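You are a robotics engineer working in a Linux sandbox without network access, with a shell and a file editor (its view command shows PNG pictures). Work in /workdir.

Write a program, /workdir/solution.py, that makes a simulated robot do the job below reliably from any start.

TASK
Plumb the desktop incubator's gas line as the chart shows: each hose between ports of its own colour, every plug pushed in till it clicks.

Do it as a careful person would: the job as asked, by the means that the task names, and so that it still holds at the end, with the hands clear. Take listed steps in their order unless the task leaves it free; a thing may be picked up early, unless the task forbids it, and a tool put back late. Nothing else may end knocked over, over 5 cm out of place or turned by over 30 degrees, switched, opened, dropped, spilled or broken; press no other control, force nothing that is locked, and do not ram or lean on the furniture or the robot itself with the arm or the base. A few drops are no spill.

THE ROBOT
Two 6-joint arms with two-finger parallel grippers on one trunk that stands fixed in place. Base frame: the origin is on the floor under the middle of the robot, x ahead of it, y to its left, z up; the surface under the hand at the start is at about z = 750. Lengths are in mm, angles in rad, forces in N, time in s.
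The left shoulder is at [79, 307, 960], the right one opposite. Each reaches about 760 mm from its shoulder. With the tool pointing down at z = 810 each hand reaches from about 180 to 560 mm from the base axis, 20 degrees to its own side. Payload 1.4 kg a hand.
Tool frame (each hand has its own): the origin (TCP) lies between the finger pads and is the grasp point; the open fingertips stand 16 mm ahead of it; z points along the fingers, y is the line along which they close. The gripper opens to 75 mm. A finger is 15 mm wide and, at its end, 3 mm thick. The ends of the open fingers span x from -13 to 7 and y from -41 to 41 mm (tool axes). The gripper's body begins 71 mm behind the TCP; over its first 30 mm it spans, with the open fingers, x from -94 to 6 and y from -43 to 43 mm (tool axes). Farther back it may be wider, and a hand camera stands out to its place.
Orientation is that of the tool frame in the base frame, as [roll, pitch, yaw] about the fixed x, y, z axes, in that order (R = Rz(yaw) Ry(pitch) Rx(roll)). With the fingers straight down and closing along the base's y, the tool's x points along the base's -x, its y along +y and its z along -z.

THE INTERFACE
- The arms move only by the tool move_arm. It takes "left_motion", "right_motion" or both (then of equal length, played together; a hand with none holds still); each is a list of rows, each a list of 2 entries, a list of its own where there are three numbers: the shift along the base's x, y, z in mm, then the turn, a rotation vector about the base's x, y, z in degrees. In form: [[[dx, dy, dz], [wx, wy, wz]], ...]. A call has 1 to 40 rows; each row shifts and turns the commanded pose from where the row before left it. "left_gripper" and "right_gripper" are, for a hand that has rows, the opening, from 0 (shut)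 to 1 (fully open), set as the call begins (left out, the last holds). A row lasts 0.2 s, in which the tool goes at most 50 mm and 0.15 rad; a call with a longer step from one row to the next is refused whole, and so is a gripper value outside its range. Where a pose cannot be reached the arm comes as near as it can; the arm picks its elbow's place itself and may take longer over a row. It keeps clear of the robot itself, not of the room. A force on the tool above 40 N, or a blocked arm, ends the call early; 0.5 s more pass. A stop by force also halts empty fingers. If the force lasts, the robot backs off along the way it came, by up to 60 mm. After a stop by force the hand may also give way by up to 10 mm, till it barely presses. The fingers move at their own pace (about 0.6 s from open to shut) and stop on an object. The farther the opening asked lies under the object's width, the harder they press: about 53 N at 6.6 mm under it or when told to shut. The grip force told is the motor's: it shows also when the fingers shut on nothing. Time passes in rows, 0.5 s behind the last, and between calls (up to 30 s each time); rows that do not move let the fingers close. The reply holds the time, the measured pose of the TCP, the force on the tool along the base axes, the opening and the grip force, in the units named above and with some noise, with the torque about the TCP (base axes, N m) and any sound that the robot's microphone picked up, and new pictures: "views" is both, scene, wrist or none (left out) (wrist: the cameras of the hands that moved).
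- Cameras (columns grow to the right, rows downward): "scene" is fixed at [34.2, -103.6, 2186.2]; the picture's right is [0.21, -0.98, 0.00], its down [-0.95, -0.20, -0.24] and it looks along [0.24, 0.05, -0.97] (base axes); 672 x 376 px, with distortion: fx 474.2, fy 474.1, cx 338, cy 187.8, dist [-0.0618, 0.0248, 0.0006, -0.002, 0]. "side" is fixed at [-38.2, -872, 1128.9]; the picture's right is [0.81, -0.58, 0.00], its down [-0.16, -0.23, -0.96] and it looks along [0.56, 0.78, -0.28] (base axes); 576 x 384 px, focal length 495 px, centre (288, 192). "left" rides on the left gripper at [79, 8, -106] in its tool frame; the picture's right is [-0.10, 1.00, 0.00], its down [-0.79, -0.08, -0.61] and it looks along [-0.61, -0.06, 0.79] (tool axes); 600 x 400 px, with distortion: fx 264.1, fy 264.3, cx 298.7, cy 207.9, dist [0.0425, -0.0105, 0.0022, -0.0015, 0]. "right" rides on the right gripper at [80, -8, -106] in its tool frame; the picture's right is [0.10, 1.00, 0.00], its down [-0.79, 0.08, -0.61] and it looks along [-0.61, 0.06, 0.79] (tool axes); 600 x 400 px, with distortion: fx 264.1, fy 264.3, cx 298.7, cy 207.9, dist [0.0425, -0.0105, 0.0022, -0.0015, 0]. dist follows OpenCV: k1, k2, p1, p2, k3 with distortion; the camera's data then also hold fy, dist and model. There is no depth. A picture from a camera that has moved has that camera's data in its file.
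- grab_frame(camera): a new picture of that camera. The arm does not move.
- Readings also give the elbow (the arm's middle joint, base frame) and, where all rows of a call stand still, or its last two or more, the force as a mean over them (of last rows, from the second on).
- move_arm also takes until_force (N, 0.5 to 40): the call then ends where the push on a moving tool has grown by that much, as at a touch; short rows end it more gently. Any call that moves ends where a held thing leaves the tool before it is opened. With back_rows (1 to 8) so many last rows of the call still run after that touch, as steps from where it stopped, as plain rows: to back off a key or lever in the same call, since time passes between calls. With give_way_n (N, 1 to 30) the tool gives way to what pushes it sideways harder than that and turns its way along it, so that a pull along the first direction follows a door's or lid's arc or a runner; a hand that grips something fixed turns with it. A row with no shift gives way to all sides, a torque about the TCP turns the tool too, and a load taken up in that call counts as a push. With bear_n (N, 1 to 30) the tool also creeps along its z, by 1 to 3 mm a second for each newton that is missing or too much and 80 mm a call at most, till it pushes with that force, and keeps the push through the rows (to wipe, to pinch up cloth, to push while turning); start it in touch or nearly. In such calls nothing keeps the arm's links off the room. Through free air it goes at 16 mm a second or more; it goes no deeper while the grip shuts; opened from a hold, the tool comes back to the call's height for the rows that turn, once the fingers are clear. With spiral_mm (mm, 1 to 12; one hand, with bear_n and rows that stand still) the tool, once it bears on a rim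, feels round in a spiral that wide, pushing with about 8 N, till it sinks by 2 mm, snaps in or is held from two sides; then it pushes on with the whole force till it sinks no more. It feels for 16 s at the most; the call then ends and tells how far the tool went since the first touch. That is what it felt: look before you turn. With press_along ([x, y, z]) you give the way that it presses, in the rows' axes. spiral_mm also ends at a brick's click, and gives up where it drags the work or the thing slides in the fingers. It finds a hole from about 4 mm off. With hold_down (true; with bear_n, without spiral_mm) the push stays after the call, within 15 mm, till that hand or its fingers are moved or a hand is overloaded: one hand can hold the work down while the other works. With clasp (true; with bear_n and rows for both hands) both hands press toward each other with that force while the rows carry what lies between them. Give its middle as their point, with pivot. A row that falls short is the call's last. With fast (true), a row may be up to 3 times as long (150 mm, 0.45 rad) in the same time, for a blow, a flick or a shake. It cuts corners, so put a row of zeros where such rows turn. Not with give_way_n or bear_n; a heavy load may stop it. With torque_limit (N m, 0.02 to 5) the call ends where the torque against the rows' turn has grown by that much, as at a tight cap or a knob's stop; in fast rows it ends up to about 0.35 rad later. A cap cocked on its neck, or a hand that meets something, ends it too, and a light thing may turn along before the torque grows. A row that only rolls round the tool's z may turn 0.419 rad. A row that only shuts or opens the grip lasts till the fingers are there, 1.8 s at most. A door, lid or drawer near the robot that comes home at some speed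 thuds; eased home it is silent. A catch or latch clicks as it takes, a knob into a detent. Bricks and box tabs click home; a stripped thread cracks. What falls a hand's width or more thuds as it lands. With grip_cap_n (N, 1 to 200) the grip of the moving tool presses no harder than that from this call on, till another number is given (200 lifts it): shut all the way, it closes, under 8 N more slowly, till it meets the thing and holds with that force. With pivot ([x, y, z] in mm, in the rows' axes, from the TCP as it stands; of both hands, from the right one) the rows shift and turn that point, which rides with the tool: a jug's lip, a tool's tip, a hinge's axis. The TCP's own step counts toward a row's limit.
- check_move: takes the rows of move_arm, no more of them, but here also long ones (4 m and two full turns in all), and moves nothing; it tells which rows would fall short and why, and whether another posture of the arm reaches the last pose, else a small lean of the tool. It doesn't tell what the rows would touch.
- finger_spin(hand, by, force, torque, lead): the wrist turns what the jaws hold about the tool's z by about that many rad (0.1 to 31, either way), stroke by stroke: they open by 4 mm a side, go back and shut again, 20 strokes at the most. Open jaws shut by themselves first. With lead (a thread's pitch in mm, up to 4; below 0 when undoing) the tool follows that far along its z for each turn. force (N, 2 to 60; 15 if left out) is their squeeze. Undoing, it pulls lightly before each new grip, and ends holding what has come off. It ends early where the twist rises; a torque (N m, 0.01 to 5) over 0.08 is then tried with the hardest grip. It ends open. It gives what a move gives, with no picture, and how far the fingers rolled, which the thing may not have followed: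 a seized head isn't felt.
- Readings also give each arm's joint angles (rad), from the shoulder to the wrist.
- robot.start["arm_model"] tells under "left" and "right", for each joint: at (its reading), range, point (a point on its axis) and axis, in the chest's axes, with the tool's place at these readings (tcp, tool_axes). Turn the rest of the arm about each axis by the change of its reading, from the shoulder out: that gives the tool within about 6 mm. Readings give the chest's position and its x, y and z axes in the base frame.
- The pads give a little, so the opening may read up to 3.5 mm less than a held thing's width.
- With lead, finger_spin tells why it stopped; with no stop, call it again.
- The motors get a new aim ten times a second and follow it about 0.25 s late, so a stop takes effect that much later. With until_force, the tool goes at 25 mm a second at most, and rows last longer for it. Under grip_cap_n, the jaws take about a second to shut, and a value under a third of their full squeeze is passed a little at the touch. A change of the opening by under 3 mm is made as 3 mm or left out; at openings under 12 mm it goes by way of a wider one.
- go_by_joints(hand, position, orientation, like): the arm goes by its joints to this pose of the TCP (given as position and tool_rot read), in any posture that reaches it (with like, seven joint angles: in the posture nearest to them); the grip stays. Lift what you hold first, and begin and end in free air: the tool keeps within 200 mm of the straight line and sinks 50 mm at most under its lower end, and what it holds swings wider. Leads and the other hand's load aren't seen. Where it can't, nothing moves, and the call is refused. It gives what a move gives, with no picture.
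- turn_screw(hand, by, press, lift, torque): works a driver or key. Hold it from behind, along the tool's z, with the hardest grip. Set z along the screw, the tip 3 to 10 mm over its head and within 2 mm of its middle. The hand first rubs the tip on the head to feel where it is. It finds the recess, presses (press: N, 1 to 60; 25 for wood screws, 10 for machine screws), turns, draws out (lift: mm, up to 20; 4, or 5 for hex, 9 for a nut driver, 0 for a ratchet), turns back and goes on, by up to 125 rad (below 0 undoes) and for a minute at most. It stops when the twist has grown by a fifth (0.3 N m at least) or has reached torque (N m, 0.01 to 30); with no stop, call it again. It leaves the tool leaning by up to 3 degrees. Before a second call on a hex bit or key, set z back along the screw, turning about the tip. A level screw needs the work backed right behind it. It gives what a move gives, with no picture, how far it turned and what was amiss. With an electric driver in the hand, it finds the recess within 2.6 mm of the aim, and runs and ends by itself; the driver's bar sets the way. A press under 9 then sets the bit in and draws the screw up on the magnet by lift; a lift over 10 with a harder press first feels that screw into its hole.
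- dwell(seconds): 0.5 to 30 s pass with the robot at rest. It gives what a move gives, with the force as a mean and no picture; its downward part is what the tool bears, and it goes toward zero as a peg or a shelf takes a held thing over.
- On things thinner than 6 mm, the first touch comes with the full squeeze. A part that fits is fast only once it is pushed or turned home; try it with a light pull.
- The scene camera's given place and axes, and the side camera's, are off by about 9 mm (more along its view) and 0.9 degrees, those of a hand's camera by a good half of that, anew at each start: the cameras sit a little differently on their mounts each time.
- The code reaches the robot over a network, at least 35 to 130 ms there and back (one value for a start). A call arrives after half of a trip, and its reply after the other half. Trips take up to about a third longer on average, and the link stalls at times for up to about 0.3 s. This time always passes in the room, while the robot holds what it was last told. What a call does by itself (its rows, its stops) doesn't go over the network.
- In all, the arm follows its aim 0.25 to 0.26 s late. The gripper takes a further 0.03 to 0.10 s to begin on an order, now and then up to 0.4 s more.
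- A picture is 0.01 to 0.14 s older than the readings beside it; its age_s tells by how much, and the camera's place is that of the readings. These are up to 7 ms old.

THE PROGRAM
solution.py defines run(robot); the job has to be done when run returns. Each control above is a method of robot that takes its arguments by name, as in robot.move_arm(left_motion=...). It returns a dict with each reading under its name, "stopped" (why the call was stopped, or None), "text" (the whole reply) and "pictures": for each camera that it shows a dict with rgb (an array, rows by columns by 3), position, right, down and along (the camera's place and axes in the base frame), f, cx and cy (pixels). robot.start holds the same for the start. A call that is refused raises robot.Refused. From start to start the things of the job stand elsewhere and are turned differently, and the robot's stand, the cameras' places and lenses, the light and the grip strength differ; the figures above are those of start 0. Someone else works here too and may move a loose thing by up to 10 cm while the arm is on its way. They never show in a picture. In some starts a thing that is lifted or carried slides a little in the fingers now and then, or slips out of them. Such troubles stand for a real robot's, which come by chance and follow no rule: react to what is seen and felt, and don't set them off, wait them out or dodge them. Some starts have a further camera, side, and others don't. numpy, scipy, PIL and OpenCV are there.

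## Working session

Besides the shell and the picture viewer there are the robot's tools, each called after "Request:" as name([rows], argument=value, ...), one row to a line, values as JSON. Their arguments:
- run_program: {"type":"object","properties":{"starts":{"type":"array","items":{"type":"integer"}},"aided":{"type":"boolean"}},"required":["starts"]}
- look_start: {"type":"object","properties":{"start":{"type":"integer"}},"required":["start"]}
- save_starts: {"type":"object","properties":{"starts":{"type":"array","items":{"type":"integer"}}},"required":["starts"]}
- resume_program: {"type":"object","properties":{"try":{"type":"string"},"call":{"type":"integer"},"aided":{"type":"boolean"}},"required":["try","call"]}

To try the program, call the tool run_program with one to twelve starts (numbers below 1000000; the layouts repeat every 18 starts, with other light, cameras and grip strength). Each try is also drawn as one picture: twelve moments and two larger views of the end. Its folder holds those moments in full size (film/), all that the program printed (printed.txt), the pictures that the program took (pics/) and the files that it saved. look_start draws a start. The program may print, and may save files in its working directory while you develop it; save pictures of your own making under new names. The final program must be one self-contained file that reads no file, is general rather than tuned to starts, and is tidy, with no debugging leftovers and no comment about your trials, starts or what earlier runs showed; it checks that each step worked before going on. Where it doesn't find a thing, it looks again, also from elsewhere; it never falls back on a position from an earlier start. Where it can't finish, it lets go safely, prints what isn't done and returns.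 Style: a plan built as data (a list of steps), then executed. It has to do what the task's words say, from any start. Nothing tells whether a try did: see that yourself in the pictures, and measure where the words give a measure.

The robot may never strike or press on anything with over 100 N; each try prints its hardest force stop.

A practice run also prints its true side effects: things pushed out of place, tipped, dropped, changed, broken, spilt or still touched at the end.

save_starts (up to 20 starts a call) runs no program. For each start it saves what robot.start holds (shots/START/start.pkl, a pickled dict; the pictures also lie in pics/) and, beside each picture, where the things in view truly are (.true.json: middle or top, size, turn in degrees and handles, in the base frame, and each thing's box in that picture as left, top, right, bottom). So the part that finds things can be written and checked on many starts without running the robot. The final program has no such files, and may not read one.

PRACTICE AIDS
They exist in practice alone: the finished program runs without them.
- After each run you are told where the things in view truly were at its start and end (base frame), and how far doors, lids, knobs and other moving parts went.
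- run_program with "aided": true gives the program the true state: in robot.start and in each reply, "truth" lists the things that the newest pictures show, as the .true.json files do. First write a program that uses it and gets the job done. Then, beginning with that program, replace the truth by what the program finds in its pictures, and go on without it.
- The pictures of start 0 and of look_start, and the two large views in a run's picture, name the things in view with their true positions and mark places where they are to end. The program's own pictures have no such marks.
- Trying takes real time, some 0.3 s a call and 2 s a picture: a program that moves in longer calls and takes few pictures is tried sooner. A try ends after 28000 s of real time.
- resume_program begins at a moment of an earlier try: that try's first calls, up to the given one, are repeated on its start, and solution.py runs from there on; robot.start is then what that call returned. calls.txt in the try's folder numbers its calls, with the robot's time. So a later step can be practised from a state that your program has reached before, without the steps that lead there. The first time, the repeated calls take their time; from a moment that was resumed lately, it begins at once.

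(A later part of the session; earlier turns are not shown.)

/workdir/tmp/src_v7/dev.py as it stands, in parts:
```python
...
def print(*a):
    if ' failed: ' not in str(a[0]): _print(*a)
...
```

Request:
run_program(starts=[315,340,357,370,390,410,427,449,457,469,489,509])

```text
start 315: the program ran to its end; ended at 1168 s after 449 calls; force stops 0; side effects: none; picture: runs/034_start315/film.png
truly, at the start (base frame, mm): black gas hose middle [283.0, 444.0, 753.0]; black hose plug middle [396.0, 468.0, 758.0], turned -93.0 degrees; black hose plug middle [393.0, 408.0, 758.0], turned -93.0 degrees; black gas hose middle [292.0, 121.0, 753.0]; black hose plug middle [399.0, 165.0, 758.0], turned -83.0 degrees; black hose plug middle [407.0, 108.0, 758.0], turned -84.0 degrees; yellow gas hose middle [344.0, 274.0, 753.0]; yellow hose plug middle [447.0, 334.0, 758.0], turned -74.0 degrees; yellow hose plug middle [463.0, 277.0, 758.0], turned -74.0 degrees; blue gas hose middle [380.0, 104.0, 755.0]; blue hose plug middle [500.0, 114.0, 758.0], turned -99.0 degrees; blue hose plug middle [486.0, 56.0, 758.0], turned -98.0 degrees; green gas hose middle [369.0, -41.0, 753.0]; green hose plug middle [485.0, -34.0, 758.0], turned -102.0 degrees; green hose plug middle [473.0, -92.0, 758.0], turned -102.0 degrees; blue gas hose middle [377.0, -405.0, 753.0]
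truly, at the end (base frame, mm): black gas hose middle [425.0, 414.0, 770.0]; black hose plug middle [535.0, 455.0, 789.0], turned -91.0 degrees; black hose plug middle [536.0, 378.0, 790.0], turned -90.0 degrees; black gas hose middle [453.0, 233.0, 777.0]; black hose plug middle [535.0, 321.0, 789.0], turned -87.0 degrees; black hose plug middle [536.0, 260.0, 790.0], turned -88.0 degrees; yellow gas hose middle [448.0, 138.0, 780.0]; yellow hose plug middle [536.0, 213.0, 790.0], turned -89.0 degrees; yellow hose plug middle [536.0, 51.0, 790.0], turned 89.0 degrees; blue gas hose middle [435.0, 85.0, 768.0]; blue hose plug middle [536.0, 167.0, 790.0], turned -91.0 degrees; blue hose plug middle [535.0, -22.0, 789.0], turned -92.0 degrees; green gas hose middle [445.0, -3.0, 770.0]; green hose plug middle [536.0, 120.0, 790.0], turned -89.0 degrees; green hose plug middle [535.0, -128.0, 790.0], turned -92.0 degrees; blue gas hose middle [435.0, -172.0, 774.0]
take failed: something is in the fingers' way
take failed: something is in the fingers' way
seat failed: the hose holds the hand back
take failed: something is in the fingers' way
take failed: something is in the fingers' way
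Every plug has clicked into its port.

start 340: the program ran to its end; ended at 1069 s after 401 calls; force stops 0; side effects: none; picture: runs/034_start340/film.png
truly, at the start (base frame, mm): black gas hose middle [248.0, 421.0, 753.0]; black hose plug middle [360.0, 449.0, 758.0], turned -90.0 degrees; black hose plug middle [360.0, 389.0, 758.0], turned -91.0 degrees; black gas hose middle [255.0, 189.0, 753.0]; black hose plug middle [370.0, 186.0, 758.0], turned -105.0 degrees; black hose plug middle [354.0, 128.0, 758.0], turned -107.0 degrees; yellow gas hose middle [266.0, 335.0, 753.0]; yellow hose plug middle [385.0, 324.0, 758.0], turned -110.0 degrees; yellow hose plug middle [364.0, 268.0, 758.0], turned -110.0 degrees; blue gas hose middle [327.0, 128.0, 755.0]; blue hose plug middle [444.0, 117.0, 758.0], turned -108.0 degrees; blue hose plug middle [427.0, 67.0, 758.0], turned -108.0 degrees; green gas hose middle [294.0, -97.0, 755.0]; green hose plug middle [401.0, -42.0, 758.0], turned -74.0 degrees; green hose plug middle [399.0, -83.0, 758.0], turned -64.0 degrees; blue gas hose middle [296.0, -306.0, 753.0]
truly, at the end (base frame, mm): black gas hose middle [376.0, 416.0, 771.0]; black hose plug middle [486.0, 455.0, 790.0], turned -90.0 degrees; black hose plug middle [486.0, 378.0, 790.0], turned -90.0 degrees; black gas hose middle [376.0, 292.0, 771.0]; black hose plug middle [486.0, 322.0, 790.0], turned -90.0 degrees; black hose plug middle [486.0, 260.0, 790.0], turned -90.0 degrees; yellow gas hose middle [377.0, 129.0, 770.0]; yellow hose plug middle [485.0, 212.0, 789.0], turned -89.0 degrees; yellow hose plug middle [485.0, 50.0, 789.0], turned -92.0 degrees; blue gas hose middle [390.0, 45.0, 771.0]; blue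 hose plug middle [486.0, 167.0, 790.0], turned -89.0 degrees; blue hose plug middle [485.0, -23.0, 789.0], turned -90.0 degrees; green gas hose middle [395.0, 4.0, 775.0]; green hose plug middle [486.0, 119.0, 790.0], turned -89.0 degrees; green hose plug middle [486.0, -129.0, 790.0], turned -91.0 degrees; blue gas hose middle [388.0, -168.0, 771.0]
take failed: something is in the fingers' way
Every plug has clicked into its port.

start 357: the program ran to its end; ended at 1809 s after 661 calls; force stops 2, the hardest at 41 N; side effects: none; picture: runs/034_start357/film.png
truly, at the start (base frame, mm): black gas hose middle [296.0, 273.0, 756.0]; black hose plug middle [372.0, 359.0, 758.0], turned -56.0 degrees; black hose plug middle [398.0, 321.0, 758.0], turned -49.0 degrees; black gas hose middle [378.0, 88.0, 753.0]; black hose plug middle [493.0, 79.0, 758.0], turned -109.0 degrees; black hose plug middle [474.0, 23.0, 758.0], turned -109.0 degrees; yellow gas hose middle [285.0, 227.0, 754.0]; yellow hose plug middle [397.0, 185.0, 759.0], turned -123.0 degrees; yellow hose plug middle [379.0, 172.0, 758.0], turned -104.0 degrees; blue gas hose middle [297.0, -67.0, 753.0]; blue hose plug middle [401.0, -10.0, 758.0], turned -76.0 degrees; blue hose plug middle [416.0, -68.0, 758.0], turned -76.0 degrees; green gas hose middle [307.0, -223.0, 754.0]; green hose plug middle [427.0, -236.0, 758.0], turned -109.0 degrees; green hose plug middle [387.0, -305.0, 759.0], turned -117.0 degrees; blue gas hose middle [379.0, -486.0, 753.0]
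truly, at the end (base frame, mm): black gas hose middle [433.0, 286.0, 772.0]; black hose plug middle [536.0, 355.0, 790.0], turned -89.0 degrees; black hose plug middle [535.0, 277.0, 790.0], turned -87.0 degrees; black gas hose middle [426.0, 178.0, 773.0]; black hose plug middle [535.0, 221.0, 790.0], turned -86.0 degrees; black hose plug middle [536.0, 160.0, 790.0], turned -89.0 degrees; yellow gas hose middle [489.0, 62.0, 797.0]; yellow hose plug middle [536.0, 112.0, 790.0], turned 92.0 degrees; yellow hose plug middle [535.0, -49.0, 790.0], turned -93.0 degrees; blue gas hose middle [430.0, -30.0, 771.0]; blue hose plug middle [535.0, 66.0, 790.0], turned -87.0 degrees; blue hose plug middle [536.0, -123.0, 790.0], turned -91.0 degrees; green gas hose middle [443.0, -105.0, 774.0]; green hose plug middle [535.0, 19.0, 790.0], turned -87.0 degrees; green hose plug middle [535.0, -228.0, 790.0], turned -92.0 degrees; blue gas hose middle [435.0, -271.0, 774.0]
lay failed: the hose holds the hand back
take failed: the fingers do not hold what they should
take failed: the fingers do not hold what they should
take failed: the fingers do not hold what they should
take failed: the fingers do not hold what they should
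Every plug has clicked into its port.

start 370: the program ran to its end; ended at 1015 s after 391 calls; force stops 2, the hardest at 40 N; side effects: none; picture: runs/034_start370/film.png
truly, at the start (base frame, mm): black gas hose middle [331.0, 390.0, 753.0]; black hose plug middle [437.0, 437.0, 758.0], turned -81.0 degrees; black hose plug middle [446.0, 377.0, 758.0], turned -82.0 degrees; black gas hose middle [325.0, 105.0, 755.0]; black hose plug middle [428.0, 131.0, 758.0], turned 115.0 degrees; black hose plug middle [435.0, 101.0, 760.0], turned 78.0 degrees; yellow gas hose middle [366.0, 234.0, 753.0]; yellow hose plug middle [469.0, 297.0, 758.0], turned -71.0 degrees; yellow hose plug middle [482.0, 239.0, 758.0], turned -71.0 degrees; blue gas hose middle [377.0, -38.0, 753.0]; blue hose plug middle [490.0, -1.0, 758.0], turned -87.0 degrees; blue hose plug middle [493.0, -60.0, 758.0], turned -88.0 degrees; green gas hose middle [290.0, -121.0, 754.0]; green hose plug middle [398.0, -128.0, 758.0], turned -108.0 degrees; green hose plug middle [400.0, -154.0, 759.0], turned -98.0 degrees; blue gas hose middle [360.0, -475.0, 753.0]
truly, at the end (base frame, mm): black gas hose middle [426.0, 367.0, 771.0]; black hose plug middle [536.0, 405.0, 790.0], turned -90.0 degrees; black hose plug middle [536.0, 328.0, 790.0], turned -90.0 degrees; black gas hose middle [426.0, 243.0, 775.0]; black hose plug middle [535.0, 210.0, 789.0], turned 91.0 degrees; black hose plug middle [536.0, 272.0, 790.0], turned 90.0 degrees; yellow gas hose middle [448.0, 74.0, 779.0]; yellow hose plug middle [535.0, 163.0, 790.0], turned -89.0 degrees; yellow hose plug middle [535.0, 0.0, 790.0], turned -91.0 degrees; blue gas hose middle [431.0, 22.0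, 768.0]; blue hose plug middle [535.0, 116.0, 789.0], turned -88.0 degrees; blue hose plug middle [536.0, -73.0, 790.0], turned -91.0 degrees; green gas hose middle [446.0, -50.0, 775.0]; green hose plug middle [536.0, 70.0, 790.0], turned -89.0 degrees; green hose plug middle [536.0, -179.0, 790.0], turned -90.0 degrees; blue gas hose middle [436.0, -221.0, 771.0]
seat failed: the hose holds the hand back
Every plug has clicked into its port.

start 390: the program ran to its end; ended at 828 s after 328 calls; force stops 3, the hardest at 40 N; side effects: none; picture: runs/034_start390/film.png
truly, at the start (base frame, mm): black gas hose middle [292.0, 354.0, 753.0]; black hose plug middle [376.0, 434.0, 758.0], turned -62.0 degrees; black hose plug middle [404.0, 381.0, 758.0], turned -62.0 degrees; black gas hose middle [306.0, 168.0, 753.0]; black hose plug middle [422.0, 178.0, 758.0], turned -100.0 degrees; black hose plug middle [411.0, 119.0, 758.0], turned -100.0 degrees; yellow gas hose middle [346.0, 247.0, 753.0]; yellow hose plug middle [455.0, 294.0, 758.0], turned -81.0 degrees; yellow hose plug middle [465.0, 235.0, 758.0], turned -81.0 degrees; blue gas hose middle [345.0, -21.0, 755.0]; blue hose plug middle [421.0, 70.0, 758.0], turned -54.0 degrees; blue hose plug middle [456.0, 24.0, 759.0], turned -56.0 degrees; green gas hose middle [387.0, -38.0, 754.0]; green hose plug middle [503.0, -42.0, 758.0], turned -107.0 degrees; green hose plug middle [485.0, -99.0, 758.0], turned -106.0 degrees; blue gas hose middle [341.0, -297.0, 755.0]
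truly, at the end (base frame, mm): black gas hose middle [426.0, 418.0, 771.0]; black hose plug middle [536.0, 455.0, 790.0], turned -90.0 degrees; black hose plug middle [536.0, 378.0, 790.0], turned -90.0 degrees; black gas hose middle [426.0, 291.0, 770.0]; black hose plug middle [536.0, 322.0, 790.0], turned -90.0 degrees; black hose plug middle [535.0, 260.0, 789.0], turned -90.0 degrees; yellow gas hose middle [427.0, 130.0, 771.0]; yellow hose plug middle [535.0, 213.0, 789.0], turned -90.0 degrees; yellow hose plug middle [536.0, 50.0, 790.0], turned -90.0 degrees; blue gas hose middle [430.0, 73.0, 769.0]; blue hose plug middle [535.0, 167.0, 789.0], turned -89.0 degrees; blue hose plug middle [535.0, -23.0, 789.0], turned -91.0 degrees; green gas hose middle [444.0, -5.0, 775.0]; green hose plug middle [535.0, 119.0, 790.0], turned -89.0 degrees; green hose plug middle [536.0, -129.0, 790.0], turned -91.0 degrees; blue gas hose middle [435.0, -170.0, 775.0]
Every plug has clicked into its port.

start 410: the program ran to its end; ended at 938 s after 367 calls; force stops 0; side effects: none; picture: runs/034_start410/film.png
truly, at the start (base frame, mm): black gas hose middle [393.0, 407.0, 753.0]; black hose plug middle [497.0, 459.0, 758.0], turned -78.0 degrees; black hose plug middle [509.0, 401.0, 758.0], turned -78.0 degrees; black gas hose middle [371.0, 141.0, 753.0]; black hose plug middle [477.0, 187.0, 758.0], turned -82.0 degrees; black hose plug middle [486.0, 128.0, 758.0], turned -82.0 degrees; yellow gas hose middle [297.0, 257.0, 753.0]; yellow hose plug middle [410.0, 293.0, 758.0], turned -86.0 degrees; yellow hose plug middle [413.0, 233.0, 758.0], turned -86.0 degrees; blue gas hose middle [379.0, 19.0, 753.0]; blue hose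 plug middle [492.0, 58.0, 758.0], turned -85.0 degrees; blue hose plug middle [496.0, -2.0, 758.0], turned -86.0 degrees; green gas hose middle [291.0, -67.0, 753.0]; green hose plug middle [407.0, -58.0, 758.0], turned -101.0 degrees; green hose plug middle [395.0, -117.0, 758.0], turned -101.0 degrees; blue gas hose middle [374.0, -305.0, 753.0]
truly, at the end (base frame, mm): black gas hose middle [426.0, 418.0, 771.0]; black hose plug middle [535.0, 455.0, 791.0], turned -90.0 degrees; black hose plug middle [535.0, 378.0, 789.0], turned -90.0 degrees; black gas hose middle [426.0, 291.0, 770.0]; black hose plug middle [536.0, 322.0, 790.0], turned -90.0 degrees; black hose plug middle [535.0, 260.0, 789.0], turned -90.0 degrees; yellow gas hose middle [427.0, 130.0, 772.0]; yellow hose plug middle [536.0, 213.0, 790.0], turned -90.0 degrees; yellow hose plug middle [536.0, 50.0, 790.0], turned -90.0 degrees; blue gas hose middle [430.0, 73.0, 769.0]; blue hose plug middle [535.0, 167.0, 789.0], turned -89.0 degrees; blue hose plug middle [536.0, -23.0, 790.0], turned -91.0 degrees; green gas hose middle [444.0, -3.0, 774.0]; green hose plug middle [536.0, 120.0, 790.0], turned -89.0 degrees; green hose plug middle [536.0, -129.0, 790.0], turned -91.0 degrees; blue gas hose middle [435.0, -170.0, 774.0]
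Every plug has clicked into its port.

start 427: the program ran to its end; ended at 822 s after 324 calls; force stops 0; side effects: none; picture: runs/034_start427/film.png
truly, at the start (base frame, mm): black gas hose middle [355.0, 372.0, 753.0]; black hose plug middle [457.0, 426.0, 758.0], turned -77.0 degrees; black hose plug middle [471.0, 367.0, 758.0], turned -77.0 degrees; black gas hose middle [363.0, 129.0, 753.0]; black hose plug middle [470.0, 173.0, 758.0], turned -83.0 degrees; black hose plug middle [478.0, 113.0, 758.0], turned -83.0 degrees; yellow gas hose middle [285.0, 153.0, 755.0]; yellow hose plug middle [396.0, 194.0, 758.0], turned -84.0 degrees; yellow hose plug middle [402.0, 139.0, 758.0], turned -85.0 degrees; blue gas hose middle [366.0, -2.0, 753.0]; blue hose plug middle [485.0, 2.0, 758.0], turned -103.0 degrees; blue hose plug middle [472.0, -56.0, 758.0], turned -103.0 degrees; green gas hose middle [349.0, -161.0, 753.0]; green hose plug middle [448.0, -101.0, 758.0], turned -73.0 degrees; green hose plug middle [465.0, -158.0, 758.0], turned -73.0 degrees; blue gas hose middle [409.0, -431.0, 753.0]
truly, at the end (base frame, mm): black gas hose middle [426.0, 367.0, 771.0]; black hose plug middle [536.0, 405.0, 790.0], turned -90.0 degrees; black hose plug middle [536.0, 328.0, 790.0], turned -90.0 degrees; black gas hose middle [426.0, 242.0, 772.0]; black hose plug middle [536.0, 272.0, 790.0], turned -90.0 degrees; black hose plug middle [536.0, 210.0, 790.0], turned -89.0 degrees; yellow gas hose middle [428.0, 79.0, 773.0]; yellow hose plug middle [536.0, 163.0, 790.0], turned -89.0 degrees; yellow hose plug middle [536.0, 0.0, 790.0], turned -90.0 degrees; blue gas hose middle [430.0, 21.0, 769.0]; blue hose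 plug middle [535.0, 117.0, 789.0], turned -89.0 degrees; blue hose plug middle [536.0, -73.0, 790.0], turned -90.0 degrees; green gas hose middle [444.0, -54.0, 773.0]; green hose plug middle [536.0, 69.0, 790.0], turned -88.0 degrees; green hose plug middle [535.0, -178.0, 789.0], turned -92.0 degrees; blue gas hose middle [462.0, -221.0, 780.0]
Every plug has clicked into its port.

start 449: the program ran to its end; ended at 1029 s after 408 calls; force stops 0; side effects: none; picture: runs/034_start449/film.png
truly, at the start (base frame, mm): black gas hose middle [294.0, 436.0, 753.0]; black hose plug middle [409.0, 441.0, 758.0], turned -102.0 degrees; black hose plug middle [397.0, 383.0, 758.0], turned -102.0 degrees; black gas hose middle [257.0, 61.0, 757.0]; black hose plug middle [339.0, 143.0, 758.0], turned -60.0 degrees; black hose plug middle [368.0, 92.0, 759.0], turned -61.0 degrees; yellow gas hose middle [297.0, 263.0, 753.0]; yellow hose plug middle [416.0, 255.0, 758.0], turned -108.0 degrees; yellow hose plug middle [397.0, 198.0, 758.0], turned -108.0 degrees; blue gas hose middle [271.0, 35.0, 753.0]; blue hose plug middle [395.0, 33.0, 758.0], turned -104.0 degrees; blue hose plug middle [369.0, -22.0, 758.0], turned -101.0 degrees; green gas hose middle [253.0, -80.0, 753.0]; green hose plug middle [364.0, -111.0, 758.0], turned -121.0 degrees; green hose plug middle [334.0, -163.0, 758.0], turned -121.0 degrees; blue gas hose middle [342.0, -363.0, 753.0]
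truly, at the end (base frame, mm): black gas hose middle [376.0, 366.0, 771.0]; black hose plug middle [486.0, 405.0, 790.0], turned -90.0 degrees; black hose plug middle [486.0, 328.0, 790.0], turned -89.0 degrees; black gas hose middle [376.0, 242.0, 771.0]; black hose plug middle [486.0, 272.0, 790.0], turned -90.0 degrees; black hose plug middle [486.0, 210.0, 790.0], turned -89.0 degrees; yellow gas hose middle [377.0, 81.0, 772.0]; yellow hose plug middle [486.0, 163.0, 790.0], turned -89.0 degrees; yellow hose plug middle [486.0, 0.0, 790.0], turned -90.0 degrees; blue gas hose middle [380.0, 23.0, 770.0]; blue hose plug middle [486.0, 117.0, 790.0], turned -89.0 degrees; blue hose plug middle [486.0, -73.0, 790.0], turned -91.0 degrees; green gas hose middle [395.0, -54.0, 772.0]; green hose plug middle [485.0, 69.0, 789.0], turned -88.0 degrees; green hose plug middle [485.0, -178.0, 790.0], turned -92.0 degrees; blue gas hose middle [386.0, -219.0, 772.0]
take failed: something is in the fingers' way
take failed: something is in the fingers' way
Every plug has clicked into its port.

start 457: the program ran to its end; ended at 1136 s after 435 calls; force stops 2, the hardest at 40 N; side effects: none; picture: runs/034_start457/film.png
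truly, at the start (base frame, mm): black gas hose middle [364.0, 514.0, 753.0]; black hose plug middle [480.0, 517.0, 758.0], turned -104.0 degrees; black hose plug middle [465.0, 459.0, 758.0], turned -104.0 degrees; black gas hose middle [355.0, 227.0, 753.0]; black hose plug middle [466.0, 261.0, 758.0], turned -88.0 degrees; black hose plug middle [468.0, 201.0, 758.0], turned -88.0 degrees; yellow gas hose middle [315.0, 383.0, 753.0]; yellow hose plug middle [432.0, 363.0, 758.0], turned -115.0 degrees; yellow hose plug middle [407.0, 308.0, 758.0], turned -115.0 degrees; blue gas hose middle [299.0, 29.0, 753.0]; blue hose plug middle [374.0, 123.0, 758.0], turned -55.0 degrees; blue hose plug middle [406.0, 77.0, 758.0], turned -50.0 degrees; green gas hose middle [368.0, 23.0, 755.0]; green hose plug middle [482.0, 3.0, 758.0], turned -117.0 degrees; green hose plug middle [457.0, -53.0, 758.0], turned -116.0 degrees; blue gas hose middle [412.0, -414.0, 753.0]
truly, at the end (base frame, mm): black gas hose middle [426.0, 465.0, 771.0]; black hose plug middle [536.0, 505.0, 790.0], turned -90.0 degrees; black hose plug middle [536.0, 428.0, 790.0], turned -90.0 degrees; black gas hose middle [427.0, 325.0, 770.0]; black hose plug middle [535.0, 372.0, 789.0], turned -89.0 degrees; black hose plug middle [535.0, 309.0, 789.0], turned -88.0 degrees; yellow gas hose middle [435.0, 208.0, 772.0]; yellow hose plug middle [536.0, 263.0, 790.0], turned -91.0 degrees; yellow hose plug middle [535.0, 101.0, 789.0], turned -92.0 degrees; blue gas hose middle [431.0, 122.0, 771.0]; blue hose plug middle [534.0, 216.0, 789.0], turned -89.0 degrees; blue hose plug middle [536.0, 27.0, 790.0], turned -89.0 degrees; green gas hose middle [443.0, 45.0, 776.0]; green hose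 plug middle [536.0, 170.0, 790.0], turned -89.0 degrees; green hose plug middle [535.0, -78.0, 790.0], turned -92.0 degrees; blue gas hose middle [436.0, -120.0, 772.0]
seat failed: the plug has turned in the fingers
Every plug has clicked into its port.

start 469: the program ran to its end; ended at 883 s after 347 calls; force stops 0; side effects: none; picture: runs/034_start469/film.png
truly, at the start (base frame, mm): black gas hose middle [356.0, 394.0, 753.0]; black hose plug middle [470.0, 375.0, 758.0], turned -115.0 degrees; black hose plug middle [445.0, 320.0, 758.0], turned -115.0 degrees; black gas hose middle [298.0, 77.0, 756.0]; black hose plug middle [375.0, 157.0, 758.0], turned -61.0 degrees; black hose plug middle [406.0, 120.0, 759.0], turned -52.0 degrees; yellow gas hose middle [332.0, 223.0, 753.0]; yellow hose plug middle [444.0, 262.0, 758.0], turned -85.0 degrees; yellow hose plug middle [449.0, 202.0, 758.0], turned -85.0 degrees; blue gas hose middle [312.0, 45.0, 755.0]; blue hose plug middle [432.0, 39.0, 758.0], turned -110.0 degrees; blue hose plug middle [404.0, -39.0, 758.0], turned -120.0 degrees; green gas hose middle [332.0, -58.0, 753.0]; green hose plug middle [446.0, -80.0, 758.0], turned -116.0 degrees; green hose plug middle [420.0, -134.0, 758.0], turned -116.0 degrees; blue gas hose middle [361.0, -438.0, 753.0]
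truly, at the end (base frame, mm): black gas hose middle [426.0, 365.0, 771.0]; black hose plug middle [536.0, 405.0, 790.0], turned -90.0 degrees; black hose plug middle [536.0, 328.0, 790.0], turned -90.0 degrees; black gas hose middle [443.0, 195.0, 773.0]; black hose plug middle [536.0, 272.0, 790.0], turned -89.0 degrees; black hose plug middle [536.0, 210.0, 790.0], turned -89.0 degrees; yellow gas hose middle [427.0, 80.0, 776.0]; yellow hose plug middle [536.0, 163.0, 790.0], turned -90.0 degrees; yellow hose plug middle [536.0, 0.0, 790.0], turned -90.0 degrees; blue gas hose middle [437.0, 49.0, 773.0]; blue hose plug middle [535.0, 118.0, 789.0], turned -92.0 degrees; blue hose plug middle [536.0, -73.0, 790.0], turned -91.0 degrees; green gas hose middle [444.0, -56.0, 773.0]; green hose plug middle [536.0, 69.0, 790.0], turned -89.0 degrees; green hose plug middle [536.0, -178.0, 790.0], turned -92.0 degrees; blue gas hose middle [441.0, -242.0, 773.0]
Every plug has clicked into its port.

start 489: the program ran to its end; ended at 1073 s after 413 calls; force stops 0; side effects: none; picture: runs/034_start489/film.png
truly, at the start (base frame, mm): black gas hose middle [311.0, 493.0, 753.0]; black hose plug middle [421.0, 457.0, 758.0], turned -123.0 degrees; black hose plug middle [388.0, 407.0, 758.0], turned -123.0 degrees; black gas hose middle [378.0, 204.0, 753.0]; black hose plug middle [497.0, 225.0, 758.0], turned -116.0 degrees; black hose plug middle [471.0, 171.0, 758.0], turned -116.0 degrees; yellow gas hose middle [310.0, 250.0, 753.0]; yellow hose plug middle [412.0, 311.0, 758.0], turned -73.0 degrees; yellow hose plug middle [429.0, 254.0, 758.0], turned -74.0 degrees; blue gas hose middle [342.0, 51.0, 753.0]; blue hose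 plug middle [445.0, 109.0, 758.0], turned -75.0 degrees; blue hose plug middle [460.0, 51.0, 758.0], turned -75.0 degrees; green gas hose middle [257.0, -201.0, 752.0]; green hose plug middle [355.0, -140.0, 758.0], turned -73.0 degrees; green hose plug middle [373.0, -198.0, 759.0], turned -74.0 degrees; blue gas hose middle [396.0, -284.0, 753.0]
truly, at the end (base frame, mm): black gas hose middle [426.0, 417.0, 771.0]; black hose plug middle [536.0, 455.0, 790.0], turned -90.0 degrees; black hose plug middle [536.0, 378.0, 790.0], turned -90.0 degrees; black gas hose middle [438.0, 253.0, 771.0]; black hose plug middle [536.0, 322.0, 789.0], turned -90.0 degrees; black hose plug middle [536.0, 260.0, 790.0], turned -90.0 degrees; yellow gas hose middle [451.0, 116.0, 777.0]; yellow hose plug middle [535.0, 212.0, 789.0], turned -88.0 degrees; yellow hose plug middle [536.0, 51.0, 790.0], turned -92.0 degrees; blue gas hose middle [431.0, 70.0, 769.0]; blue hose plug middle [535.0, 167.0, 789.0], turned -89.0 degrees; blue hose plug middle [536.0, -23.0, 790.0], turned -90.0 degrees; green gas hose middle [432.0, -264.0, 772.0]; green hose plug middle [535.0, -177.0, 789.0], turned -91.0 degrees; green hose plug middle [535.0, -352.0, 789.0], turned -91.0 degrees; blue gas hose middle [436.0, -170.0, 775.0]
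seat failed: the plug has turned in the fingers
take failed: something is in the fingers' way
Every plug has clicked into its port.

start 509: the program ran to its end; ended at 1004 s after 387 calls; force stops 0; side effects: none; picture: runs/034_start509/film.png
truly, at the start (base frame, mm): black gas hose middle [282.0, 414.0, 753.0]; black hose plug middle [397.0, 409.0, 758.0], turned -108.0 degrees; black hose plug middle [379.0, 351.0, 758.0], turned -108.0 degrees; black gas hose middle [359.0, 91.0, 753.0]; black hose plug middle [440.0, 173.0, 758.0], turned -60.0 degrees; black hose plug middle [470.0, 121.0, 758.0], turned -60.0 degrees; yellow gas hose middle [341.0, 305.0, 753.0]; yellow hose plug middle [459.0, 292.0, 758.0], turned -111.0 degrees; yellow hose plug middle [438.0, 236.0, 758.0], turned -111.0 degrees; blue gas hose middle [364.0, -64.0, 756.0]; blue hose plug middle [416.0, 37.0, 758.0], turned -46.0 degrees; blue hose plug middle [466.0, 5.0, 758.0], turned -43.0 degrees; green gas hose middle [377.0, -95.0, 755.0]; green hose plug middle [493.0, -78.0, 759.0], turned -94.0 degrees; green hose plug middle [483.0, -109.0, 758.0], turned -80.0 degrees; blue gas hose middle [407.0, -404.0, 753.0]
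truly, at the end (base frame, mm): black gas hose middle [426.0, 366.0, 770.0]; black hose plug middle [536.0, 405.0, 790.0], turned -90.0 degrees; black hose plug middle [535.0, 328.0, 789.0], turned -90.0 degrees; black gas hose middle [425.0, 240.0, 771.0]; black hose plug middle [535.0, 272.0, 789.0], turned -90.0 degrees; black hose plug middle [535.0, 210.0, 791.0], turned -90.0 degrees; yellow gas hose middle [428.0, 79.0, 772.0]; yellow hose plug middle [536.0, 163.0, 790.0], turned -90.0 degrees; yellow hose plug middle [535.0, -1.0, 791.0], turned -88.0 degrees; blue gas hose middle [430.0, 22.0, 770.0]; blue hose plug middle [535.0, 116.0, 790.0], turned -88.0 degrees; blue hose plug middle [536.0, -73.0, 790.0], turned -91.0 degrees; green gas hose middle [445.0, -54.0, 769.0]; green hose plug middle [536.0, 70.0, 790.0], turned -89.0 degrees; green hose plug middle [535.0, -178.0, 789.0], turned -92.0 degrees; blue gas hose middle [462.0, -221.0, 779.0]
seat failed: a pose is out of reach
Every plug has clicked into its port.
```

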